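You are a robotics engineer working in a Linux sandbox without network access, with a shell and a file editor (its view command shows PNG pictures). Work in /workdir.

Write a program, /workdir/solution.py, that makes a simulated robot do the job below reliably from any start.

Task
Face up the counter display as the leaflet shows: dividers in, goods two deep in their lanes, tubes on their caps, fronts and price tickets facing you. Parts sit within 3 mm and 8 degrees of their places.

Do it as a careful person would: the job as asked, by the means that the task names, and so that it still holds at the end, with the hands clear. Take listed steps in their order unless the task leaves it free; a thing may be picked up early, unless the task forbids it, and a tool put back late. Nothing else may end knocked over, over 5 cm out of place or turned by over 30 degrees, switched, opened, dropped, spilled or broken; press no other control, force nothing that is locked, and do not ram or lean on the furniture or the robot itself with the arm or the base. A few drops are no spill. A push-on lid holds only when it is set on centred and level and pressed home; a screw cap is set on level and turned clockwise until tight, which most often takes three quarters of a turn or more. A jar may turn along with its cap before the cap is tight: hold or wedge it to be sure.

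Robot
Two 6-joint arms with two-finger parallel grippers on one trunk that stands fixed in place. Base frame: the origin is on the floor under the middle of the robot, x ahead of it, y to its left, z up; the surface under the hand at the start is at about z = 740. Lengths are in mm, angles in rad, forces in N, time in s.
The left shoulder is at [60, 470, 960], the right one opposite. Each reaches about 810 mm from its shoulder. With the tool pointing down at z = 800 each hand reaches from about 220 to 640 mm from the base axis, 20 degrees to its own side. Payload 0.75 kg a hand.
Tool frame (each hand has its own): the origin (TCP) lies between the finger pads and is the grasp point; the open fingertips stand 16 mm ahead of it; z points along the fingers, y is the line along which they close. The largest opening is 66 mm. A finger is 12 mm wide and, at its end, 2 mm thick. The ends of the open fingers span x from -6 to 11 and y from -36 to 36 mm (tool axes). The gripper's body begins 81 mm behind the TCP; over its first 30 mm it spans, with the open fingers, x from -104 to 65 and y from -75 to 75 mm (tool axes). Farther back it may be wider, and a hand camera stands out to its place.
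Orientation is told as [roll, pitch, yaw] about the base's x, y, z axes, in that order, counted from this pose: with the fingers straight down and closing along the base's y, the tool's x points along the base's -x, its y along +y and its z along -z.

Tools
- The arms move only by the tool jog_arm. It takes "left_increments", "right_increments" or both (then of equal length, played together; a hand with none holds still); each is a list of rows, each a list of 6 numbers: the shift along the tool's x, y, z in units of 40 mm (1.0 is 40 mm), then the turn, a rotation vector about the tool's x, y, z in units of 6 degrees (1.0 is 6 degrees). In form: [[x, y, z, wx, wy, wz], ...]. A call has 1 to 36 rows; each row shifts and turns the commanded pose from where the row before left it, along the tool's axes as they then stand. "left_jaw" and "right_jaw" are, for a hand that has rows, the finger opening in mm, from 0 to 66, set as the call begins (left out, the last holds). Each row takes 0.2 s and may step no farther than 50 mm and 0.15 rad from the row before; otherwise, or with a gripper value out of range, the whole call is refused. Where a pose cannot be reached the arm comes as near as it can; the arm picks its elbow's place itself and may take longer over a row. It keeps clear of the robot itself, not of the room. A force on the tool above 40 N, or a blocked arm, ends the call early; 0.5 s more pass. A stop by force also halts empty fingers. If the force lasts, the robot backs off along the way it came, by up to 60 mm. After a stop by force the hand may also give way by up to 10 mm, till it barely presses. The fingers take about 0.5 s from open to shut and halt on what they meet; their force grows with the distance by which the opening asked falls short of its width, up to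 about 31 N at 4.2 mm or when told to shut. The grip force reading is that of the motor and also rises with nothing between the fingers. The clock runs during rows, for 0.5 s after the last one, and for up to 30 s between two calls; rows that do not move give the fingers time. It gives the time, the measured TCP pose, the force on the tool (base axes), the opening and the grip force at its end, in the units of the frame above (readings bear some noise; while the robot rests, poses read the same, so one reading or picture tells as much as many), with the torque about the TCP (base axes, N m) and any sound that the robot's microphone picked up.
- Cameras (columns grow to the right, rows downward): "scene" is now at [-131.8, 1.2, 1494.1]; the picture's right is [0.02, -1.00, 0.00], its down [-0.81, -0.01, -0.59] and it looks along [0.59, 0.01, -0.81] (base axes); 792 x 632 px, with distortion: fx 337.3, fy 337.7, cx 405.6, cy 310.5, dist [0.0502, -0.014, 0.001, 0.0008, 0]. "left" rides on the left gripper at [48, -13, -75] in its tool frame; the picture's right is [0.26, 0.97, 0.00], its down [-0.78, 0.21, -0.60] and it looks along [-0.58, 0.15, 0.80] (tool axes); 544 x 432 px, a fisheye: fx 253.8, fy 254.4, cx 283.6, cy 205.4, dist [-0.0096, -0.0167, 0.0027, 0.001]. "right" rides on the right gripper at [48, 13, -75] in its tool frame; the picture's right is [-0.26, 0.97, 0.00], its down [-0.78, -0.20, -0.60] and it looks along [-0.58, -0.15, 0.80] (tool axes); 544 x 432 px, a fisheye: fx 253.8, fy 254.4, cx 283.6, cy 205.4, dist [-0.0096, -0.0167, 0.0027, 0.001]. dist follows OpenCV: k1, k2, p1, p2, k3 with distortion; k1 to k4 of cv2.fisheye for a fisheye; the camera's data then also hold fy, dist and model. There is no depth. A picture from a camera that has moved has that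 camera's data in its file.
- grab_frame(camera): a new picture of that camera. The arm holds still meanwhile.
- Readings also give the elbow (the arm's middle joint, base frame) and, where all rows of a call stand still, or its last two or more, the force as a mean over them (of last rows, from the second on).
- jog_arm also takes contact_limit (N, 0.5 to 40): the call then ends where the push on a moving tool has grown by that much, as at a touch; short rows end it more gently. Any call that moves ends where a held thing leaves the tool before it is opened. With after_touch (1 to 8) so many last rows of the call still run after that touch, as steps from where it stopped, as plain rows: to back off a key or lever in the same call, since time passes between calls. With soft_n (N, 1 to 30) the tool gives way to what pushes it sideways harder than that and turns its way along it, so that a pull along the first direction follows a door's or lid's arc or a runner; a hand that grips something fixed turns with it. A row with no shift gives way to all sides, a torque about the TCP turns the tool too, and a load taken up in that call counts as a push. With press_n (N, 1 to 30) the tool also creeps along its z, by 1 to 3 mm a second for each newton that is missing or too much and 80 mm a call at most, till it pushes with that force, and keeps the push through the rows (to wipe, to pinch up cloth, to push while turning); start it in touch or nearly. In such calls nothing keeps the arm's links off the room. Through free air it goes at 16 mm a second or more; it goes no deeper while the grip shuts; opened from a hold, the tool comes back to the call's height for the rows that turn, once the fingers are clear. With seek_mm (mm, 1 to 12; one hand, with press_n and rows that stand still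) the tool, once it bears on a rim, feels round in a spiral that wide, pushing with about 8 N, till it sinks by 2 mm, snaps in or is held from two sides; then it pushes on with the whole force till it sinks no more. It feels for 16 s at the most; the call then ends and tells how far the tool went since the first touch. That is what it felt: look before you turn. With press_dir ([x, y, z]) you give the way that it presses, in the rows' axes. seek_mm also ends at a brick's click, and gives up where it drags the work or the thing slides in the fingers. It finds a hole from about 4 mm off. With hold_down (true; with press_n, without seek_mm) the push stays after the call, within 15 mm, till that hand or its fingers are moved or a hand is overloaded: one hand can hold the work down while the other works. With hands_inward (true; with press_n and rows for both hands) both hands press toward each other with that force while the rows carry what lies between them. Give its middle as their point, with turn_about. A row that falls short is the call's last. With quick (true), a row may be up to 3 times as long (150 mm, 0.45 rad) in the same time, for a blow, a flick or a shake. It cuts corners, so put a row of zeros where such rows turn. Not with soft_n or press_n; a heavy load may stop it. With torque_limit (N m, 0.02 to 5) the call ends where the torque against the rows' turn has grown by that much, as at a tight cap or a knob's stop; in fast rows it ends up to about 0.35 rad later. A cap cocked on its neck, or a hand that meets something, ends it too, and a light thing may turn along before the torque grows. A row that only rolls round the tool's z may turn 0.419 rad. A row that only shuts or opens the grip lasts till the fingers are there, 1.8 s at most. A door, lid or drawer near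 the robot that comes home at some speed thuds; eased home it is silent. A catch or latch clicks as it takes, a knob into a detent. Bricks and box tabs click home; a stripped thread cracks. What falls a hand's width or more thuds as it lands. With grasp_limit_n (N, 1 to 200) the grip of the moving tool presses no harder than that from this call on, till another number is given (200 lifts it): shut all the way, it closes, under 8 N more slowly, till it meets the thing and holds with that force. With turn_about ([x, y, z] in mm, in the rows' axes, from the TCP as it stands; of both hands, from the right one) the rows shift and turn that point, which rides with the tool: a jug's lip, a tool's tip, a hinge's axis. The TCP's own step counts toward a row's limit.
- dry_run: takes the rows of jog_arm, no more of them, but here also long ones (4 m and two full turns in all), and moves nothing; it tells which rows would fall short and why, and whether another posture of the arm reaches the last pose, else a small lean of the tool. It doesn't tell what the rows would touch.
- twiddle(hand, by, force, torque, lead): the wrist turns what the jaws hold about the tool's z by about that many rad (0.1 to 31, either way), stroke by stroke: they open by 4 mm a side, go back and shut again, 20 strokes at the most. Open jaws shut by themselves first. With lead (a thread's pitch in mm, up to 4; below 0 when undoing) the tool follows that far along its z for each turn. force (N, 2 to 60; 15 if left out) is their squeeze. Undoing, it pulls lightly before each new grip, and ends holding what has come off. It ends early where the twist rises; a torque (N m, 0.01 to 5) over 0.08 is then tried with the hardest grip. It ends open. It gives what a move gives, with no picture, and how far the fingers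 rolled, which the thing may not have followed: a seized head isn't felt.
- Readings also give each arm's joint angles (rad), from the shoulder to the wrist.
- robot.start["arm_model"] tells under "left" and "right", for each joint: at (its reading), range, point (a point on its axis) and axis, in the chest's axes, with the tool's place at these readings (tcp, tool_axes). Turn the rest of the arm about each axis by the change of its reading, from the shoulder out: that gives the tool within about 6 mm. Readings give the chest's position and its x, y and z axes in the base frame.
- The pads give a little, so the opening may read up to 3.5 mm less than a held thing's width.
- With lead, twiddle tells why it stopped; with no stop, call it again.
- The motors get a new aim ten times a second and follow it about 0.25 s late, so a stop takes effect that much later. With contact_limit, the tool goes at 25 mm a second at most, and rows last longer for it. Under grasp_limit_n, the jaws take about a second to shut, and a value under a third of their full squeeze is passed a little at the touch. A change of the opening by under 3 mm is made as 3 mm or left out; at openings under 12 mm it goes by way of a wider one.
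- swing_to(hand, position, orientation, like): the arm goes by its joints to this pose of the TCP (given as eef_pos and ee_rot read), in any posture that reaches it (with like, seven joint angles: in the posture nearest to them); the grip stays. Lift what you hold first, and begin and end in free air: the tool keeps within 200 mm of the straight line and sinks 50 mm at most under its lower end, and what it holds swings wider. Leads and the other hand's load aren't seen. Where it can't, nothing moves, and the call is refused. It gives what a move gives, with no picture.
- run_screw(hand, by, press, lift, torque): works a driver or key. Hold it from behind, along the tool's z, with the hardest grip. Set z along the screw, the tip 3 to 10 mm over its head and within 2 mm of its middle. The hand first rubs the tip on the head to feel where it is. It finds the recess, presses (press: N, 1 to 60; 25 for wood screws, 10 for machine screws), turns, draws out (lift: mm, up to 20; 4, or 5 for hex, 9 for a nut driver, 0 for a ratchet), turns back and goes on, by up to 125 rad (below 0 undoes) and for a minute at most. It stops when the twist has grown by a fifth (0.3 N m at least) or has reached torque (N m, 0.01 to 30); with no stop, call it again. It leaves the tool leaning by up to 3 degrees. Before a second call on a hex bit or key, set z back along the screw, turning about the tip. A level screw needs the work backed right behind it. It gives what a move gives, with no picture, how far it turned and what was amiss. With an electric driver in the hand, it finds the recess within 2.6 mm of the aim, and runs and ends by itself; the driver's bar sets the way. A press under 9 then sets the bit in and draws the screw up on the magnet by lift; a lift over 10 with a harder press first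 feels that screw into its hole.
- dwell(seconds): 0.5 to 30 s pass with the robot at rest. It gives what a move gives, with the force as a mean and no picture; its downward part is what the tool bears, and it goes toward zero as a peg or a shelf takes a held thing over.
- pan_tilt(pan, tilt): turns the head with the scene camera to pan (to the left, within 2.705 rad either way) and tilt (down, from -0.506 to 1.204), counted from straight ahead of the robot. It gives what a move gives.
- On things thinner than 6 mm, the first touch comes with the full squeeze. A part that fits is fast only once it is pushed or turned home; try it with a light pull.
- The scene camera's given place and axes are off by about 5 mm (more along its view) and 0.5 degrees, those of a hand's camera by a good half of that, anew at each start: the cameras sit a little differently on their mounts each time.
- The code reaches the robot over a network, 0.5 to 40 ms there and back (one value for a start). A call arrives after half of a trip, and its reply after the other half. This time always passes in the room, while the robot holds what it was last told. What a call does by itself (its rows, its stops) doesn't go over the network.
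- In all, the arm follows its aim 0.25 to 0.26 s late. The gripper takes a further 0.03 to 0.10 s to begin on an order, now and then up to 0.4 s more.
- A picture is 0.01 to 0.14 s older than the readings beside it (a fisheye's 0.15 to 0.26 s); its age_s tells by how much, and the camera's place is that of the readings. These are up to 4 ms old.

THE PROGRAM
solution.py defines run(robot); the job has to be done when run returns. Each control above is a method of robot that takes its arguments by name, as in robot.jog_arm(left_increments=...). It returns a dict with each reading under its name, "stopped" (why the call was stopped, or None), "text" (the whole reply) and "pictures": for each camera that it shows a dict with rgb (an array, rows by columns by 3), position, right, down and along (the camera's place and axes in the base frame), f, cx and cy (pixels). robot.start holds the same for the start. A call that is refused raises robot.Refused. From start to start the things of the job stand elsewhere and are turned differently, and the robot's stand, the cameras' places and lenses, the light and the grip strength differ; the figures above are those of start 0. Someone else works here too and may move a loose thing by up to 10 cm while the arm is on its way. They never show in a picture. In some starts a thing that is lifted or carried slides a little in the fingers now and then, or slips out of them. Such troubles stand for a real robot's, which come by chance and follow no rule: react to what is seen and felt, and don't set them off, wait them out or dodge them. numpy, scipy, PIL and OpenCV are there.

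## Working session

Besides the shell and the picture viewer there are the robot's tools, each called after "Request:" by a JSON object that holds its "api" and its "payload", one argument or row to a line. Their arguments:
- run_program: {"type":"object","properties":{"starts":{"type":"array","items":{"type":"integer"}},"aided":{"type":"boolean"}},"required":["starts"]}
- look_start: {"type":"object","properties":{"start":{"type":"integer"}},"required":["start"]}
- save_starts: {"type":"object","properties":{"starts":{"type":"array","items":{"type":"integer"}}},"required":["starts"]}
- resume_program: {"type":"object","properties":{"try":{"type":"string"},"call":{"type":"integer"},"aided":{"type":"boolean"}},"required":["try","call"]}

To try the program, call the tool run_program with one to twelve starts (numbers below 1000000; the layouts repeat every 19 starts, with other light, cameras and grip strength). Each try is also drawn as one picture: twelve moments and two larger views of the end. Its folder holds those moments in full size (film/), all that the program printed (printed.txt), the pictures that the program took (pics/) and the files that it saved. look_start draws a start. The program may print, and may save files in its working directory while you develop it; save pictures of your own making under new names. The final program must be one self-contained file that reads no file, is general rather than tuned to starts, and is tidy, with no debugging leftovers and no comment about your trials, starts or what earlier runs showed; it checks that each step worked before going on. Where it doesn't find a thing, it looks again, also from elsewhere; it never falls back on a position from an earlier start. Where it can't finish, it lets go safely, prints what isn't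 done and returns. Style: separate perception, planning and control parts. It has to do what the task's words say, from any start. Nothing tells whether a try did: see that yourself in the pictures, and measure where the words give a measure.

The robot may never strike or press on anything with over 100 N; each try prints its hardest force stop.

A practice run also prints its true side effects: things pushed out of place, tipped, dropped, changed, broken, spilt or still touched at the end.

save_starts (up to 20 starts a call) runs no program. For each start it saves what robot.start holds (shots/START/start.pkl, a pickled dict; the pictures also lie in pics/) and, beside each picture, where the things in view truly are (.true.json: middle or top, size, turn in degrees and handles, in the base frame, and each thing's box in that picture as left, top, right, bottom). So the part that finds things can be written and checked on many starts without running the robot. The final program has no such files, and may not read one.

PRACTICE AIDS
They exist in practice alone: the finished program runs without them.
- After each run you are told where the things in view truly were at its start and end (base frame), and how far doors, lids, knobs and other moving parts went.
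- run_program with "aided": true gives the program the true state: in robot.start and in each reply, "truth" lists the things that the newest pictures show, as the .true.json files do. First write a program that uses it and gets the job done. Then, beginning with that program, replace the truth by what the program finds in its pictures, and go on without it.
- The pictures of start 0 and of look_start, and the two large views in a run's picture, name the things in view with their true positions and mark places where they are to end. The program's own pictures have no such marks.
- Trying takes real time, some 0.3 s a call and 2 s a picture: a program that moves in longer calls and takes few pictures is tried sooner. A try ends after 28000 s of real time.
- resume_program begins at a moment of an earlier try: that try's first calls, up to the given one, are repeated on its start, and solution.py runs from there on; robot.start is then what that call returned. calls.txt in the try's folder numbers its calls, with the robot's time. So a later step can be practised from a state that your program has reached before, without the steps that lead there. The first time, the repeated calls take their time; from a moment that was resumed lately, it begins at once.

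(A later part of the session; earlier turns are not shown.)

```bash
cd /workdir && cat src/d_finder.py; cat dev/an27.py dev/an28.py; ls runs | tail -20
```

```text
# ======================================================================
# Perception: finding things
# ======================================================================

CLEAR_LEAD, PRINT_LEAD = 3000.0, 400.0
CLOSE_RANGE, LOOKS_AROUND = 480.0, 4
BARE_TABLE = Body(Shape([block((200, 1000), (-1000, 1000), (700, TABLE_Z), TABLE_COLOUR)]), pose())


def spot_grid(xs, ys, step):
    return corners(np.arange(xs[0], xs[1] + 1, step), np.arange(ys[0], ys[1] + 1, step), (0,))


def facing_share(view, thing):
    """How squarely a camera looks at a thing's front or back: 1 from straight ahead, 0 from edge-on."""
    return abs(unit(transform(inverse(thing.pose), view.pose[:3, 3]) - thing.shape.centre)[0])


def print_lead(thing):
    """By how much their prints speak for the way round that goods are believed to be."""
    return thing.facing[0] - thing.facing[1:].max() if thing.kind in GOODS else np.inf


def is_sure(thing):
    """Whether a thing has been seen from close by, and no other way of turning it fits the pictures nearly as well."""
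    if thing.missing or not thing.confirmed or print_lead(thing) < PRINT_LEAD:
        return False
    if thing.votes is None:
        return True
    count = len(thing.votes)
    rivals = np.abs(wrap(np.arange(count) - np.argmax(thing.votes), count)) > 2
    return thing.votes.max() - thing.votes[rivals].max() > CLEAR_LEAD


def is_doubtful(thing):
    """Whether looks from all sides have not borne out a find, so that the thing may well be elsewhere."""
    return thing.is_loose and not thing.confirmed and thing.looks >= LOOKS_AROUND


def bears_out(search, kind, at):
    """Whether a thing found by its colours has room at that pose, and its edges show there."""
    body = Body(kind.shape, at)

    def place(x):
        body.local = nudged(at, x)
    fit = align([(search.view, [body], search.bodies + [body])], place, np.diag((4 * RESTING * [1, 1, 1, 1, 1, 2]) ** 2))
    return fit.support[body] >= FAIRLY_SEEN and kind.cloud.clearance(body.pose[None], search.bodies, 5)[0] > -5


class Finder:
    """Finds the display and the things in pictures, and notices when a thing is no longer where it was."""

    def __init__(self, scene):
        self.scene = scene

    def find_display(self, sense, view):
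        """Look for the display, and the leaflet behind it, in a picture of the whole table."""
        scene = self.scene
        balance(view, [Body(TABLE, standing(380, 0, TABLE_Z))])
        spots = spot_grid((260, 520), (-460, 460), 20) + TABLE_Z * UP
        found = Search(view).against([BARE_TABLE]).locate(DISPLAY, spots, pose(turn_z(np.linspace(-0.3, 0.3, 7))), 20)
        scene.settle(scene.display, found.pose, 15)
        if found.quality < 2 or scene.observe(sense, view).get(scene.display, 0) < 0.6:
            return False
        spots = transform(scene.display.pose, spot_grid((340, 560), (-260, 260), 20))
        found = Search(view).against(scene.present()).locate(LEAFLET, spots, pose(turn_z(np.linspace(-0.45, 0.45, 15))), 20)
        leaflet = Body(LEAFLET, found.pose)

        def place(x):
            leaflet.local = nudged(found.pose, x)
        align([(view, [leaflet], scene.present() + [leaflet])], place, np.diag((12 * RESTING * [1, 1, 1, 1, 1, 0.3]) ** 2))
        leaflet.hand_over(scene.display)
        scene.backdrop.append(leaflet)
        return True

    def look(self, sense, view, others=(), suspect=None, only=False, thorough=False):
        """Learn from a picture. Loose things that fit it badly are checked on; if thorough, all that are not sure.

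        The suspect may have shifted more than usual; with only, no other thing is checked on.
        """
        scene, search = self.scene, Search(view)
        seen = scene.observe(sense, view, others)
        before = [(thing.local, thing.missing) for thing in scene.things]
        for thing in [suspect] if only else sorted(scene.things, key=lambda thing: thing.missing):
            around, support = scene.present(but=[thing]) + [sense.body, *others], seen.get(thing)
            if thing is suspect and seen.get(thing, 1) < PLAINLY_SEEN:
                support = self.refit(view, thing, around, support)
            if thing.is_loose and (seen.get(thing, 1) < WELL_SEEN and support < WELL_SEEN or thorough and not is_sure(thing)):
                self.check(search.against(around), thing, support)
            elif thing is suspect and thing in seen and thing.place is thing.carrier is None and support < BARELY_SEEN:
                thing.missing, thing.looks = True, 0
            if thing.missing and (thorough or thing in seen) or thorough and is_doubtful(thing):
                self.seek(search.against(around), thing)
        if any(thing.local is not local or thing.missing != missing for thing, (local, missing) in zip(scene.things, before)):
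            seen = scene.observe(sense, view, others)
        for thing in scene.things:
            if view.fisheye and seen.get(thing, 0) >= FAIRLY_SEEN and np.linalg.norm(thing.centre - view.pose[:3, 3]) < CLOSE_RANGE:
                thing.confirmed |= seen[thing] >= WELL_SEEN
                thing.was_seen |= thing.confirmed
                if thing.carrier is None and print_lead(thing) < 6 * PRINT_LEAD:
                    self.face(view, thing, scene.present() + [sense.body, *others])
        return seen

    def refit(self, view, thing, around, support):
        """Fit a thing anew, up to a centimetre off; it is believed there if that clearly betters its support, which is given.

        A ticket seen edge-on would fit in many ways.
        """
        if thing.kind in TICKETS and facing_share(view, thing) < 0.5:
            return support
        origin, modes, bodies, fits = thing.local, freedom(thing), around + [thing], []
        slides = 12 * modes * ([1, 0, 1, 0, 1, 0] if thing.carrier else 1)
        for step in [np.zeros(6), *likely_steps(view, expected_edges(view, thing, bodies), slides)]:
            def place(x):
                thing.local = nudged(nudged(origin, step), x)
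            fit = align([(view, [thing], bodies)], place, 4 * modes @ modes.T)
            fits.append((fit.support[thing] * min(fit.count[thing] / 25, 1) - 0.12 * step.any(), thing.local))
        best, found = max(fits, key=lambda fit: fit[0])
        thing.local = origin
        if best < max(support + 0.06, FAIRLY_SEEN):
            return support
        self.scene.settle(thing, found, 2)
        return best

    @staticmethod
    def face(view, thing, bodies):
        """Weigh by its prints which way round a thing is, and believe it to be the likeliest way."""
        if facing_share(view, thing) < 0.3:
            return
        ways = thing.local @ thing.kind.twins[:len(thing.facing)]
        for index, way in enumerate(ways):
            thing.local = way
            thing.facing[index] += print_evidence(view, thing, bodies)
        best = np.argmax(thing.facing) if print_lead(thing) < -PRINT_LEAD / 2 else 0
        thing.local, thing.facing = ways[best], thing.facing[np.arange(len(ways)) ^ best]

    def adopt(self, thing, at, votes, spread=5.0):
        """Believe a thing to be where a search has found it, which a closer look has yet to confirm."""
        thing.missing, thing.confirmed, thing.place, thing.looks = False, False, None, 0
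        self.scene.settle(thing, at, spread)
        thing.votes, thing.facing = votes, np.zeros(len(thing.stance))

    def check(self, search, thing, support):
        """Weigh how a loose thing is turned and whether it was moved. support: how well its edges fit, if any show."""
        gain, shown, whole = search.score(thing.shape, thing.pose, 2500)
        if shown < 0.45 * whole or search.view.fisheye and np.linalg.norm(thing.centre - search.view.pose[:3, 3]) > 1.3 * CLOSE_RANGE:
            return
        span, looks = 24 if support is None or support < WELL_SEEN else 4, thing.looks
        found = search.locate(thing.shape, thing.spot + spot_grid((-span, span), (-span, span), 8), thing.stance, 8)
        moved = np.linalg.norm(transform(found.pose, thing.shape.centre) - thing.centre) > 10 or thing.turn_from(found.pose) > 0.4
        if (span > 4 and (moved or not thing.confirmed) and found.gains.max() > max(gain + CLEAR_LEAD, 0.5 * shown)
                and bears_out(search, thing.kind, found.pose)):
            self.adopt(thing, found.pose, found.gains.max(0))
        elif gain < 0.5 * shown and (not thing.confirmed if support is None else support < BARELY_SEEN):
            thing.missing, looks = True, 0
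        elif thing.votes is not None:
            thing.votes = thing.votes + found.gains.max(0)
            yaw = np.argmax(thing.votes)
            best = found.poses[np.argmax(found.gains[:, yaw]), yaw]
            if thing.turn_from(best) > 0.4:
                self.adopt(thing, best, thing.votes)
        thing.looks = looks

    def seek(self, search, thing):
        """Look for a missing or doubtful thing: a ticket in the rack, anything else all over the table.

        What has been seen and lost may have fallen over.
        """
        scene, shape, finds = self.scene, thing.shape, []
        if thing.kind in TICKETS:
            yaws = np.repeat([0, np.pi], len(RACK_Y))
            poses = scene.display.pose @ standing(0, np.tile(RACK_Y, 2), RACK_Z, yaws)
            gains, shown, whole = search.score(shape, poses, 2500)
            best = np.argmax(gains - CLEAR_LEAD * (yaws > 0))
            if gains[best] > 1.5 * shown[best] and shown[best] > 0.35 * whole[best]:
                self.adopt(thing, poses[best], None, 1)
            return
        spots = spot_grid((TABLE_X[0] + 12, 420), (TABLE_Y[0] + 12, TABLE_Y[1] - 12), 10)
        spots = transform(scene.display.pose, spots[DISPLAY.hull.distance(spots + 10 * UP) > 6])
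        if not thing.missing:
            spots = spots[np.linalg.norm(spots - thing.spot, axis=1) > 60]
        for ways in thing.kind.stances[:None if thing.was_seen else 1]:
            middle = transform(ways[0, 0], shape.centre)
            at, shown = search.lookup(spots[:, None] + np.c_[[0.3, 1.0, 1.4, 1.7]] * middle)
            likely = spots[(search.surprise[at] * shown).max(1) > 3]
            for _ in range(3):
                found = search.locate(shape, likely, ways, 10) if len(likely) else None
                if found is None or found.quality < 1.5:
                    break
                if found.share > (0.35 if thing.missing else 0.55) and bears_out(search, thing.kind, found.pose):
                    finds.append(found)
                    break
                likely = likely[np.linalg.norm((likely - transform(found.pose, shape.centre))[:, :2], axis=1) > 40]
        if finds:
            found = max(finds, key=lambda find: find.gains.max())
            self.adopt(thing, found.pose, found.gains.max(0))
import sys; exec(open('/workdir/dev/lib.py').read())
L=load(sys.argv[1]); cmd={h:None for h in SIDES}; K={h:Kinematics(h) for h in SIDES}; jaw={h:66 for h in SIDES}; pq={}; a,b=int(sys.argv[3]),int(sys.argv[4]); t0=0
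for i,e in enumerate(L['log'],1):
    r=e.get('reply'); kw=e['kw']
    if not r or 't' not in r: continue
    dt=r['t']-t0; t0=r['t']
    if e['name'] not in('jog_arm','swing_to'): continue
    if e['name']=='swing_to': cmd[kw['hand']]=pose(Rotation.from_euler('xyz',kw['orientation']).as_matrix()@TOOL_DOWN,kw['position']); continue
    h=[h for h in SIDES if h+'_increments' in kw][0]; jaw[h]=kw.get(h+'_jaw',jaw[h])
    if cmd[h] is None: continue
    for row in kw[h+'_increments']: row=np.array(row); cmd[h]=cmd[h]@pose(turn(row[3:]*6*DEG),row[:3]*40)
    q=np.delete(r[h+'_joint angles'],2); o=K[h].solve(cmd[h]); c=o[np.argmin(np.abs(o-q).max(1))]; tq=K[h].torques(q,0.1*(jaw[h]==0))[1]
    F=np.r_[r[h+'_force'],np.array(r[h+'_moment'])*1000]; tau=K[h].jacobian(q).T@F/1000
    if h[0]==sys.argv[2] and a<=i<=b and (abs(tq)>10 or b-a<80) and h in pq and (q[1]<pq[h][1]-.04 or b-a<80): print(i,'t %.0f dt %.1f'%(r['t'],dt),len(kw[h+'_increments']),'jaw',jaw[h],'q2 %.3f -> %.3f lag'%(pq[h][1],q[1]),fm((q-c)[:3],1000),'tq %.1f'%tq,'ext',fm(tau[:3]),'q',q)
    pq[h]=q
import sys; exec(open('/workdir/dev/lib.py').read())
for run in sys.argv[1:]:
    if not os.path.exists(run+'/log.pkl'): continue
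    L=load(os.path.abspath(run)); cmd={h:None for h in SIDES}; K={h:Kinematics(h) for h in SIDES}; jaw={h:66 for h in SIDES}; pq={}; out=[]; mx={h:0 for h in SIDES}; shut=None
    for i,e in enumerate(L['log'],1):
        r=e.get('reply'); kw=e['kw']
        if not r or e['name'] not in('jog_arm','swing_to'): continue
        if e['name']=='swing_to': cmd[kw['hand']]=pose(Rotation.from_euler('xyz',kw['orientation']).as_matrix()@TOOL_DOWN,kw['position']); continue
        h=[h for h in SIDES if h+'_increments' in kw][0]; jaw[h]=kw.get(h+'_jaw',jaw[h])
        if cmd[h] is None: continue
        for row in kw[h+'_increments']: row=np.array(row); cmd[h]=cmd[h]@pose(turn(row[3:]*6*DEG),row[:3]*40)
        if 'out of reach' in r['text']: cmd[h]=None; continue
        q=np.delete(r[h+'_joint angles'],2); o=K[h].solve(cmd[h]); c=o[np.argmin(np.abs(o-q).max(1))]
        F=np.r_[r[h+'_force'],np.array(r[h+'_moment'])*1000]; tau=K[h].jacobian(q).T@F/1000; t0=K[h].torques(q,0)[1]
        mx[h]=max(mx[h],t0+tau[1])
        if shut==i-1 and K[h].torques(pq[h],.1)[1]>10.9: out.append('%s%d %.1f>%.1f:%.0f'%(h[0],i,K[h].torques(pq[h],.1)[1],K[h].torques(q,.1)[1],1000*(q-c)[1]))
        if kw.get(h+'_jaw')==0: shut=i
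        pq[h]=q
    print(run[-11:],'max motor',fm(mx.values()),'|',*out,sep=' ')
020_start3
020_start4
020_start5
020_start6
021_start26
021_start27
021_start28
021_start29
021_start30
022_start31
022_start32
022_start33
022_start34
022_start35
022_start36
022_start37
022_start38
022_start40
022_start45
023_start34
```

```bash
cd /workdir && export OMP_NUM_THREADS=1 OPENBLAS_NUM_THREADS=1 && python dev/an28.py runs/020_* runs/021_* runs/022_* 2>&1 | cut -c1-300; python dev/an27.py 022_start34 l 680 730 | cut -c1-200; cat src/b_models.py | sed -n 1,110p
```

```text
/020_start1 max motor   13.2   14.4 | r303 11.2>10.4:31 r366 11.0>10.2:25 l602 11.2>10.3:44 r1075 11.5>10.7:35 l1318 11.3>10.8:46
/020_start3 max motor   12.5   12.1 | l107 11.2>10.4:36 l702 11.1>10.2:41 r821 10.9>10.0:45
/020_start4 max motor   12.8   12.2 | l145 10.9>10.3:40 l197 11.6>10.5:37 l622 11.4>10.7:41
/020_start5 max motor   13.6   13.3 | r316 11.4>10.8:47 r467 11.1>10.8:153 r488 11.7>10.8:35 r548 10.9>10.0:38 l656 11.0>10.4:39
/020_start6 max motor   13.6   12.9 | r321 11.2>10.4:37 r508 11.5>10.7:35 r662 11.5>10.7:42 r750 11.0>10.7:32
021_start26 max motor    9.0   11.2 |
021_start27 max motor   13.5   13.5 | l160 11.1>10.1:44 r662 11.0>10.4:38
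021_start28 max motor   12.5   12.8 | r341 11.0>10.5:39 r404 11.0>10.4:34
021_start29 max motor   13.8   13.0 | r237 11.3>10.4:35
021_start30 max motor   13.4   12.9 | r477 11.5>10.7:48 r568 10.9>10.8:44 l734 11.1>10.6:38
022_start31 max motor   13.7   12.4 | r80 11.2>10.7:39 l276 11.0>10.5:41 l369 11.0>10.5:38 l433 10.9>10.4:42 l816 11.5>11.0:46
022_start32 max motor   13.3   12.4 | l243 11.1>10.7:36
022_start33 max motor   12.2   12.0 | l115 11.5>11.0:34 r546 11.0>10.1:43
022_start34 max motor   16.3   12.6 | r146 11.7>10.7:32 l619 11.3>10.5:43 r652 11.0>10.4:49 l685 11.7>11.0:99 l725 11.8>11.1:104
022_start38 max motor   13.1   13.6 | r609 11.0>10.8:27 r650 11.0>10.8:30
022_start45 max motor   12.5   11.9 | r143 11.5>10.6:39 r248 11.1>10.3:43
680 t 1529 dt 4.1 12 jaw 28.0 q2 0.766 -> 0.920 lag   -2.3   23.0   31.5 tq 10.4 ext   -0.5    0.5    0.6 q [ 1.24  0.92  1.02  1.55 -0.72  1.8 ]
682 t 1531 dt 2.3 5 jaw 28.0 q2 0.920 -> 0.930 lag   -2.3   24.4   21.7 tq 10.5 ext   -0.0    0.1   -0.5 q [ 1.24  0.93  1.    1.54 -0.72  1.8 ]
683 t 1534 dt 2.5 10 jaw 28.0 q2 0.930 -> 1.066 lag   -3.8   26.5   25.5 tq 11.0 ext   -0.4   -0.2    0.2 q [ 1.2   1.07  0.77  1.67 -0.68  1.62]
684 t 1535 dt 1.5 4 jaw 0.0 q2 1.066 -> 1.066 lag   -3.8   26.5   25.5 tq 11.7 ext   -0.6    0.8    0.8 q [ 1.2   1.07  0.77  1.67 -0.68  1.63]
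685 t 1539 dt 3.8 16 jaw 0.0 q2 1.066 -> 0.894 lag    1.6   99.0   17.7 tq 11.0 ext    1.4    5.2    1.7 q [ 1.26  0.89  1.08  1.58 -0.73  1.76]
686 t 1543 dt 3.5 17 jaw 0.0 q2 0.894 -> 0.820 lag  212.7  364.1 -129.2 tq 10.9 ext    0.4    0.6    1.5 q [ 1.13  0.82  1.17  1.4  -0.29  1.79]
688 t 1546 dt 2.5 10 jaw 0.0 q2 0.820 -> 0.827 lag    1.2   30.8   13.1 tq 10.9 ext    1.1    1.9    0.4 q [ 1.26  0.83  1.07  1.58 -0.73  1.76]
695 t 1564 dt 2.2 8 jaw 0.0 q2 0.827 -> 0.826 lag   -1.9   35.1   15.6 tq 11.0 ext    0.7    1.3   -0.3 q [ 1.24  0.83  1.    1.81 -0.72  1.54]
699 t 1576 dt 4.5 15 jaw 0.0 q2 0.826 -> 1.054 lag   -1.8   34.7   23.2 tq 11.7 ext    0.8    2.5    0.7 q [ 1.19  1.05  0.68  1.92 -0.7   1.38]
702 t 1580 dt 3.2 8 jaw 0.0 q2 1.054 -> 1.063 lag    1.6   30.0   15.1 tq 11.8 ext   -1.0    1.6    1.8 q [ 1.19  1.06  0.67  1.94 -0.71  1.35]
703 t 1582 dt 2.5 10 jaw 0.0 q2 1.063 -> 1.082 lag    1.6   29.0   -3.9 tq 11.8 ext   -1.5    1.3    1.9 q [ 1.19  1.08  0.65  1.96 -0.71  1.33]
704 t 1584 dt 1.5 4 jaw 28.0 q2 1.082 -> 1.082 lag    1.6   29.0   -5.9 tq 11.1 ext   -1.7    0.1    0.9 q [ 1.19  1.08  0.65  1.94 -0.71  1.35]
705 t 1586 dt 2.7 11 jaw 28.0 q2 1.082 -> 0.887 lag    0.5   30.9   14.9 tq 10.4 ext    0.1    0.6    0.6 q [ 1.24  0.89  0.98  1.78 -0.71  1.58]
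708 t 1590 dt 3.8 11 jaw 28.0 q2 0.887 -> 0.744 lag    1.8   29.7   14.0 tq 9.8 ext    0.8    0.9   -0.1 q [ 1.3   0.74  1.2   1.69 -0.74  1.71]
711 t 1594 dt 3.9 11 jaw 28.0 q2 0.744 -> 0.654 lag    0.7   32.3    6.4 tq 9.5 ext    0.4    0.3    0.1 q [ 1.33  0.65  1.22  1.77 -0.78  1.62]
713 t 1610 dt 7.9 36 jaw 28.0 q2 0.654 -> 0.717 lag    3.3    2.0    7.0 tq 9.8 ext    0.1   -1.4   -0.8 q [ 1.32  0.72  1.25 -0.21  0.09 -0.02]
714 t 1617 dt 6.5 30 jaw 28.0 q2 0.717 -> 0.775 lag   -0.9   29.2   15.2 tq 9.8 ext    0.1    0.5    0.0 q [ 1.31  0.78  1.26 -1.67  0.73 -1.21]
717 t 1620 dt 3.5 12 jaw 28.0 q2 0.775 -> 0.934 lag   -0.7   24.2   15.2 tq 10.6 ext    0.1   -0.0   -0.4 q [ 1.25  0.93  0.98 -1.58  0.67 -1.37]
719 t 1622 dt 1.9 5 jaw 28.0 q2 0.934 -> 0.934 lag   -0.7   16.9   15.2 tq 10.5 ext   -0.4   -0.2    0.6 q [ 1.25  0.93  0.98 -1.58  0.68 -1.38]
720 t 1625 dt 2.5 10 jaw 28.0 q2 0.934 -> 1.077 lag    0.6   19.0   34.3 tq 11.0 ext    0.2    0.4    0.2 q [ 1.21  1.08  0.74 -1.46  0.64 -1.54]
721 t 1626 dt 1.5 5 jaw 28.0 q2 1.077 -> 1.087 lag   -1.4   14.4   25.8 tq 11.1 ext   -0.5    0.1    0.4 q [ 1.21  1.09  0.71 -1.45  0.65 -1.55]
722 t 1628 dt 1.5 5 jaw 28.0 q2 1.087 -> 1.094 lag    0.6   15.1   16.8 tq 11.1 ext   -0.8   -0.3    0.1 q [ 1.21  1.09  0.7  -1.44  0.65 -1.57]
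723 t 1629 dt 1.5 5 jaw 28.0 q2 1.094 -> 1.094 lag    0.6   15.1    4.2 tq 11.1 ext   -1.3   -1.8   -0.1 q [ 1.21  1.09  0.7  -1.43  0.66 -1.58]
724 t 1631 dt 1.6 4 jaw 0.0 q2 1.094 -> 1.096 lag   -1.4   17.1    4.2 tq 11.8 ext   -0.6   -0.9    0.0 q [ 1.21  1.1   0.7  -1.43  0.66 -1.58]
725 t 1634 dt 3.7 16 jaw 0.0 q2 1.096 -> 0.920 lag    0.7  103.8    1.2 tq 11.1 ext    1.2    5.9    1.6 q [ 1.27  0.92  1.01 -1.52  0.71 -1.44]
726 t 1639 dt 4.3 18 jaw 0.0 q2 0.920 -> 0.625 lag   -0.5   36.1   17.9 tq 10.1 ext    0.4    1.9    1.4 q [ 0.84  0.62  1.26 -1.52 -0.72 -1.79]
727 t 1642 dt 3.2 13 jaw 0.0 q2 0.625 -> 0.283 lag   -4.5   27.4   19.3 tq 7.0 ext   -0.3    2.0    0.8 q [ 0.48  0.28  1.85 -1.64 -1.41 -2.04]
728 t 1645 dt 3.1 13 jaw 0.0 q2 0.283 -> 0.356 lag    0.7   24.1    6.6 tq 7.6 ext    0.3    1.1    0.8 q [ 0.02  0.36  1.69 -1.82 -1.44 -2.06]


# ======================================================================
# Models: the robot
# ======================================================================

TABLE_Z = 740.0
IMAGE_CIRCLE = 274
WALL_COLOUR = np.array([150.0, 152.0, 148.0])
TABLE_COLOUR = (205, 195, 178)
BLACK = (62, 62, 60)
WIDE_OPEN = 66.0
SIDES = {"left": -1.0, "right": 1.0}


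def finger_solids(gap):
    tip = [(7.9, 0, 16), (-1.8, 0, 16), (7.9, 1.9, 16), (-1.8, 1.9, 16),
           (19.6, 5.5, -39.5), (19.7, 23.9, -39.5), (-26.9, 6.6, -57), (-26.9, 24, -57)]
    knuckle = [(x, y, z) for y in (6.5, 27) for x, z in
               [(19, -37), (27, -41), (31, -49), (30, -56), (24, -62), (-22, -60), (-22, -52)]]
    carriage = corners((-22.5, 22), (7, 27), (-73, -57))
    return [Solid((np.array(points) + [0, gap / 2, 0]) * [1, side, 1], BLACK, points is tip)
            for side in (1, -1) for points in (tip, knuckle, carriage)]


@lru_cache(None)
def hand_shape(gap):
    """What a hand's own camera sees of it, in the tool frame."""
    return Shape(finger_solids(gap) + [block((-16, 16), (-75, 75), (-99, -72), BLACK, False)])


def gripper_parts(hand):
    """The corners of all that lies behind the fingers: rail, bracket, camera and motor."""
    return [np.vstack([corners((-17, 17), (-76, 76), (-99, -73)), corners((-36, 32), (-25, 25), (-101, -82))]),
            [(x, y, z) for y in (-24, 24) for x, z in [(-95, -91), (-113, -122), (-80, -139), (-35, -110), (-35, -132)]],
            corners((30, 66), SIDES[hand] * np.array([1, 25]), (-94, -71)), corners((-36, 22), (-20, 20), (-147, -99))]


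@lru_cache(None)
def hand_cloud(hand, gap):
    """The whole gripper, in the tool frame."""
    fingers = [solid.surface(4 if solid.tracked else 9) for solid in finger_solids(gap)]
    return Cloud(np.vstack(fingers + [Solid(part).surface(11) for part in gripper_parts(hand)]))


ROBOT_BASE = Body(Shape([block(*spans, BLACK, False) for spans in [
    ((-300, 188), (-620, 620), (600, 838)), ((-220, -40), (-90, 90), (838, 1600)),
    ((-40, 135), (-545, -395), (838, 1000)), ((-40, 135), (395, 545), (838, 1000))]], motley=True), pose())

UPPER_ARM, FOREARM, WRIST_TO_TOOL = 305.9, 300.0, 199.7
ELBOW_BEND = np.arctan2(60, 300)
JOINT_LOW = np.array([-2.0, -1.6, ELBOW_BEND + 0.22, -2.95, -1.73, -2.95])
JOINT_HIGH = np.array([2.0, 1.21, 2.85, 2.95, 1.9, 2.95])
JOINT_WEIGHT = np.array([1.5, 1.5, 1.0, 0.4, 0.6, 0.35])
ARM_RADII = np.array([45, 45, 45, 45, 38, 36, 36, 38, 42, 42, 42, 36])


class Kinematics:
    """One arm's geometry. Every method takes single joint vectors or stacks of them."""

    def __init__(self, hand):
        self.hand, self.side = hand, SIDES[hand]
        self.shoulder = np.array([60.0, -470.0 * self.side, 960.0])

    def links(self, q):
        """The elbow, the wrist, the tool pose and the six joint axes."""
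        q = np.asarray(q, float)
        waist = turn_z(self.side * q[..., 0])
        elbow = self.shoulder + (waist @ turn_y(q[..., 1] + ELBOW_BEND))[..., 2] * UPPER_ARM
        forearm = waist @ turn_y(q[..., 1] + q[..., 2]) @ turn_z(self.side * q[..., 3])
        wrist = elbow + forearm[..., 2] * FOREARM
        tool = forearm @ turn_y(q[..., 4]) @ turn_z(self.side * q[..., 5])
        axes = np.stack([self.side * waist[..., 2], waist[..., 1], waist[..., 1],
                         self.side * forearm[..., 2], forearm[..., 1], self.side * tool[..., 2]], -2)
        return elbow, wrist, pose(tool, wrist + tool[..., 2] * WRIST_TO_TOOL), axes

    def tool(self, q):
        return self.links(q)[2]

    def body(self, q):
        """A rough model of the arm in one posture, up to its fingers."""
        elbow, wrist, tool, _ = self.links(q)
        girth = 34 * np.vstack([corners(*[(-1, 1)] * 3), 1.7 * np.eye(3), -1.7 * np.eye(3)])
        joints = self.shoulder, elbow, wrist, wrist + 30 * tool[:3, 2]
        parts = [np.vstack([a + girth, b + girth]) for a, b in zip(joints, joints[1:])]
        parts += [transform(tool, part) for part in gripper_parts(self.hand)]
        return Body(Shape([Solid(points, BLACK, False) for points in parts], motley=True), pose())

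    def jacobian(self, q, point=None):
        """Shift of a point on the tool, and turn of the tool, for each joint (6 x 6)."""
        elbow, wrist, tool, axes = self.links(q)
        origins = np.array([self.shoulder, self.shoulder, elbow, wrist, wrist, wrist])
        return np.vstack([np.cross(axes, (tool[:3, 3] if point is None else point) - origins).T, axes.T])

    def torques(self, q, payload=0.0):
        """What the arm's weight and a payload in kg put on each joint, in N m."""
        elbow, wrist, tool, _ = self.links(q)
        masses = [(0.8, 0.3 * self.shoulder + 0.7 * elbow, 2), (0.74, 0.43 * elbow + 0.57 * wrist, 3),
                  (0.96, wrist + 85 * tool[:3, 2], 6), (payload, tool[:3, 3], 6)]
        return sum(-9.81e-3 * kg * self.jacobian(q, at)[2] * (np.arange(6) < joints) for kg, at, joints in masses)

    def solve(self, poses):
        """Joint angles for tool poses, one set for each way of bending the wrist; NaN beyond reach."""
        reach = poses[..., :3, 3] - poses[..., :3, 2] * WRIST_TO_TOOL - self.shoulder
        cosine = (np.sum(reach ** 2, -1) - UPPER_ARM ** 2 - FOREARM ** 2) / (2 * UPPER_ARM * FOREARM)
        bend = np.arccos(np.clip(cosine, -1, 1))
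        azimuth = np.arctan2(reach[..., 1], reach[..., 0])
        lean = (np.arctan2(np.hypot(reach[..., 0], reach[..., 1]), reach[..., 2])
                - np.arctan2(FOREARM * np.sin(bend), UPPER_ARM + FOREARM * np.cos(bend)))
        w = np.swapaxes(turn_z(azimuth) @ turn_y(lean + bend), -1, -2) @ poses[..., :3, :3]
```

```bash
cd /workdir && cat src/d_belief.py; sed -n 110,140p src/b_models.py
```

```text
# ======================================================================
# Perception: what is where
# ======================================================================

RESTING = np.array([1, 1, 0.02, 0.0003, 0.0003, 0.015])
SLOTTED = np.array([0.2, 0.5, 0.6, 0.015, 0.025, 0.004])
FREE = np.array([1, 1, 1, 0.015, 0.015, 0.015])
PINCHED = np.array([1, 0.25, 1, 0.004, 0.02, 0.004])
BARELY_SEEN, FAIRLY_SEEN, WELL_SEEN, PLAINLY_SEEN = 0.28, 0.38, 0.5, 0.7
MOST_ASKEW = 6 * DEG
PICTURE_NOISE = np.array([0.12, 0.12, 0.12, 0.001, 0.001, 0.001])


def freedom(thing):
    """The ways in which a thing may have moved a little: on its foot, in a slot, or between the fingers."""
    if thing.carrier is None:
        return np.diag(SLOTTED if thing.kind in TICKETS else FREE if thing.place and thing.place.depth else RESTING)
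    lever = np.cross(np.eye(3), thing.local[:3, 3]).T
    return np.block([[np.eye(3), lever], [np.zeros((3, 3)), np.eye(3)]]) * PINCHED


class Belief:
    """A Kalman filter over all that is uncertain. Each owner keeps its own mean and is nudged from here."""

    def __init__(self):
        self.rows, self.covariance = {}, np.zeros((0, 0))

    def reset(self, owner, spread):
        if owner not in self.rows:
            self.rows[owner] = len(self.covariance) + np.arange(len(spread))
            self.covariance = np.pad(self.covariance, (0, len(spread)))
        self.loosen(owner, spread, np.zeros(len(spread)))

    def loosen(self, owner, spread, keep=None):
        """Add doubt, given as standard deviations or as a matrix whose columns are ways to move."""
        rows = self.rows[owner]
        if keep is not None:
            self.covariance[rows] *= keep[:, None]
            self.covariance[:, rows] *= keep
        modes = np.diag(spread) if spread.ndim == 1 else spread
        self.covariance[np.ix_(rows, rows)] += modes @ modes.T

    def project(self, slopes):
        """The map from the state to the owners' pose errors, and their covariance as one picture sees them."""
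        projection = np.zeros((6 * len(slopes), len(self.covariance)))
        for index, (owner, slope) in enumerate(slopes.items()):
            projection[6 * index:6 * index + 6, self.rows[owner]] = slope
        return projection, projection @ self.covariance @ projection.T + np.diag(np.tile(PICTURE_NOISE ** 2, len(slopes)))

    def absorb(self, projection, before, fit):
        gain = np.linalg.solve(before, projection @ self.covariance).T
        self.covariance -= gain @ (before - fit.covariance) @ gain.T
        self.covariance = (self.covariance + self.covariance.T) / 2
        step = gain @ fit.x
        for owner, rows in self.rows.items():
            owner.nudge(step[rows])


class HandSense:
    """Where a hand and its camera truly are: the motors' readings plus errors learned from pictures.

    The errors are the joints' zeros, their bending under load, a shift and turn of the tool, a shift and
    tilt of the shoulder, and a passing part that is forgotten as the arm moves.
    """
    DOUBT = np.r_[0.012, 0.012, 0.018, 0.04, 0.03, 0.05, 0.001, 0.005, 0.006, 0.006, [1.0] * 3, [0.004] * 3,
                  [2.5] * 3, [0.002] * 2, 0.0015, 0.0015, 0.002, 0.003, 0.003, 0.003]
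    range, learns = 430.0, True

    def __init__(self, hand, belief):
        self.name, self.model, self.belief = hand, Kinematics(hand), belief
        self.errors, self.payload = np.zeros(len(self.DOUBT)), 0.0
        self.motors = self.last_seen = np.zeros(6)
        self.body = Body(hand_shape(WIDE_OPEN), pose())
        self.mount = pose()
        belief.reset(self, self.DOUBT)

    def effects(self, q):
        """How each error shows in the joint angles."""
        tool, slope, none = self.model.tool(q), self.model.jacobian(q), np.zeros((3, 3))
        tilts = np.vstack([np.cross(np.eye(3)[:2], tool[:3, 3] - self.model.shoulder).T, np.eye(3)[:, :2]])
        twists = np.c_[np.block([[tool[:3, :3], none], [none, tool[:3, :3]]]), np.eye(6)[:, :3], tilts]
        weighted = slope.T * [1, 1, 1, 4e4, 4e4, 4e4]
        return np.c_[np.eye(6), np.diag(self.model.torques(q, self.payload))[:, 1:5],
                     np.linalg.solve(weighted @ slope + 30 * np.eye(6), weighted @ twists), np.eye(6)]

    def motors_for(self, q):
        """The readings at which the arm truly has a posture."""
        return q - self.effects(q) @ self.errors

    def update(self):
        self.q = self.motors
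        for _ in range(2):
            self.q = self.motors + self.q - self.motors_for(self.q)
        self.body.local = self.model.tool(self.q)

    def nudge(self, step):
        self.errors += step
        self.update()

    def age(self):
        """Forget the passing errors as far as the arm has moved since its last picture."""
        keep = np.ones(len(self.DOUBT))
        keep[-6:] = 0.97 * np.exp(-np.linalg.norm(self.motors - self.last_seen) / 0.6)
        self.belief.loosen(self, self.DOUBT * np.sqrt(1.00002 - keep ** 2), keep)
        self.last_seen = self.motors
        self.nudge(self.errors * (keep - 1))

    def slope(self):
        return self.model.jacobian(self.q) @ self.effects(self.q)

    def bodies(self, q=None):
        """The arm and its fingers as they are, or as they would be in a posture."""
        if q is None:
            return [self.model.body(self.q), self.body]
        return [self.model.body(q), Body(self.body.shape, self.model.tool(q))]

    def find_mount(self, picture, reading):
        """Place the camera on the hand by the open fingers in its picture."""
        view, fingers = View(picture), Body(hand_shape(WIDE_OPEN), pose())
        view.gain = np.full(3, 190 / np.percentile(view.rgb, 85))
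        told = inverse(reading) @ view.pose

        def place(x):
            view.pose = nudged(told, x)
        align([(view, [fingers], [fingers])], place, np.diag(np.repeat([2.0, 0.003], 3) ** 2), 0, (2, 1.5, 1, 0.5, 0.2, 0))
        self.mount = view.pose


class HeadSense:
    """Where the scene camera truly is. Once it no longer learns, its pictures only tell whether things are still there."""
    name, mount, range, learns = "scene", pose(), np.inf, True

    def __init__(self, view, belief):
        self.body = Body(Shape([block((-1, 1), (-1, 1), (-9, -8), BLACK, False)]), view.pose)
        self.nudge = self.body.nudge
        belief.reset(self, np.repeat([5.0, 0.009], 3))

    def age(self):
        pass

    @staticmethod
    def slope():
        return np.eye(6)


class Scene:
    """The display, the things and the rest of the table as the pictures have shown them."""

    def __init__(self):
        self.belief = Belief()
        self.hands = [HandSense(hand, self.belief) for hand in SIDES]
        self.display = Body(DISPLAY, standing(380, 0, TABLE_Z))
        self.table = Body(TABLE, pose(), self.display)
        self.backdrop = [Body(CARTONS, pose(), self.display)]
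        self.things = [Thing(kind.shape, pose(), kind=kind, missing=True) for kind in STOCK]

    def bodies(self, but=()):
        """All that has to be kept clear of."""
        return [body for body in [self.display, self.table] + self.backdrop + self.things if body not in but]

    def present(self, but=()):
        """All that pictures should show."""
        return self.bodies([*but] + [thing for thing in self.things if thing.missing]) + [ROBOT_BASE]

    def where(self, place):
        return self.display.pose @ place.local

    def offset(self, thing):
        """The pose of a placed thing, counted from its place."""
        return inverse(self.where(thing.place)) @ thing.pose

    def sits_well(self, thing, tolerance=3.0):
        """Whether a placed thing is within so many mm of its place and square to it. A groove or slot holds it in line."""
        off = self.offset(thing)
        if max(abs(wrap(yaw_of(off), thing.kind.period)), tilt_of(off)) > MOST_ASKEW:
            return False
        return off[2, 3] < 2.5 if thing.place.depth else np.linalg.norm(off[:2, 3]) < tolerance

    def settle(self, body, at, spread):
        """Believe a body to be at a pose, within so many mm, whatever was believed before."""
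        body.local = at
        self.belief.reset(body, spread * (freedom(body) if isinstance(body, Thing) else RESTING * [1, 1, 1, 1, 1, 0.15]))

    def take(self, thing, sense, grasp, twist):
        """Believe a thing to be in a hand: shifted to the fingers' middle and, unless it is round, lying flat on them."""
        thing.hand_over(sense.body)
        local = thing.local @ standing(0, 0, 0, twist)
        pinch = transform(local, grasp.pose[:3, 3])
        swivel = np.zeros(3) if thing.kind.round else np.cross(local[:3, :3] @ grasp.pose[:3, 1], (0, 1, 0))
        thing.local = nudged(local, np.r_[0, -pinch[1], 0, swivel], pinch)
        thing.place, thing.votes, thing.looks, sense.payload = None, None, 0, thing.kind.mass
        self.belief.reset(thing, 1.5 * freedom(thing))

    def leave(self, thing, sense, at, place):
        """Believe a thing to have left a hand and to rest at a pose."""
        thing.carrier, thing.place, sense.payload = None, place, 0.0
        self.settle(thing, at, 2)

    def fit(self, sense, view, tracked, bodies, search):
        """Align a picture with the models; the scene itself stays as it is."""
        senses = [sense] + [hand for hand in self.hands if hand is not sense and any(b.carrier is hand.body for b in tracked)]
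        movers = [each.body for each in senses] + tracked
        origins = [body.local for body in movers]
        projection, covariance = self.belief.project({each: each.slope() for each in senses} | {body: np.eye(6) for body in tracked})

        def place(x):
            for body, origin, step in zip(movers, origins, x.reshape(-1, 6)):
                body.local = nudged(origin, step)
            view.pose = sense.body.pose @ sense.mount
        fit = align([(view, tracked, bodies)], place, covariance, search, (1, 0.6, 0.3, 0.15, 0, 0) if search else (2.2, 1, 0.4, 0, 0))
        place(0 * fit.x)
        return projection, covariance, fit

    def can_track(self, body, sense, view):
        """A held tube is too near its hand's camera; a divider edge-on and low over the deck cannot be told from a groove."""
        if body is self.display or body.kind is not DIVIDER:
            return body.carrier is not sense.body or not body.kind.round
        return (abs(transform(inverse(body.pose), view.pose[:3, 3])[1]) > 60 or body.pose[2, 3] < self.table.pose[2, 3] + 10
                or DISPLAY.hull.distance(transform(inverse(self.display.pose), body.pose[:3, 3])) > 30)

    def observe(self, sense, view, others=()):
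        """Learn from a picture. Gives for each body that should show clearly how well it does."""
        sense.age()
        view.pose = sense.body.pose @ sense.mount
        bodies = self.present() + [sense.body, *others]
        balance(view, bodies)
        near = [b for b in [self.display] + [thing for thing in self.things if sense.learns or thing.is_loose]
                if b in bodies and np.linalg.norm(b.centre - view.pose[:3, 3]) < sense.range + b.shape.radius]
        tracked = [b for b in near if self.can_track(b, sense, view) and len(expected_edges(view, b, bodies).points) >= 10]
        for body in tracked:
            if body is not self.display:
                self.belief.loosen(body, 0.15 * freedom(body))
        seen = {}
        while tracked:
            tries = [self.fit(sense, view, tracked, bodies, 0)]
            if overall(tries[0][2]) < 0.6:
                tries.append(self.fit(sense, view, tracked, bodies, 40))
            projection, covariance, fit = max(tries, key=lambda result: overall(result[2]))
            seen.update({b: fit.support[b] for b in tracked if fit.count[b] >= 20})
            if not sense.learns:
                break
            if min(fit.support.values()) >= FAIRLY_SEEN:
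                self.belief.absorb(projection, covariance, fit)
                break
            tracked = [b for b in tracked if fit.support[b] >= FAIRLY_SEEN]
        view.pose = sense.body.pose @ sense.mount
        return seen


def overall(fit):
    return sum(fit.support[b] * n for b, n in fit.count.items()) / max(sum(fit.count.values()), 1)
        w = np.swapaxes(turn_z(azimuth) @ turn_y(lean + bend), -1, -2) @ poses[..., :3, :3]
        q = np.stack([np.stack([self.side * azimuth, lean - ELBOW_BEND, bend + ELBOW_BEND,
                                self.side * np.arctan2(way * w[..., 1, 2], way * w[..., 0, 2]),
                                way * np.arccos(np.clip(w[..., 2, 2], -1, 1)),
                                self.side * np.arctan2(way * w[..., 2, 1], -way * w[..., 2, 0])], -1)
                      for way in (1, -1)], -2)
        return np.where(np.abs(cosine)[..., None, None] < 1, q, np.nan)

    @staticmethod
    def slack(q):
        """The distance from the nearest joint limit; negative if beyond it or out of reach."""
        return np.nan_to_num(np.minimum(q - JOINT_LOW, JOINT_HIGH - q).min(-1), nan=-1.0)

    def track(self, poses, q):
        """Joint angles along a row of poses, going on from q; None if the arm cannot follow."""
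        path = []
        for options in self.solve(np.asarray(poses)):
            jump = np.abs(options - q).max(1)
            if not np.min(jump) < 0.7 or self.slack(options[np.argmin(jump)]) < 0:
                return None
            q = options[np.argmin(jump)]
            path.append(q)

    def line(self, q, goal, step=8.0):
        """Joint angles along the straight way of the tool from posture q to a goal pose."""
        start = self.tool(q)
        way = difference(goal, start)
        count = 1 + int(max(np.linalg.norm(way[:3]), 200 * np.linalg.norm(way[3:])) / step)
        return self.track(between(start, goal, count), q)
```

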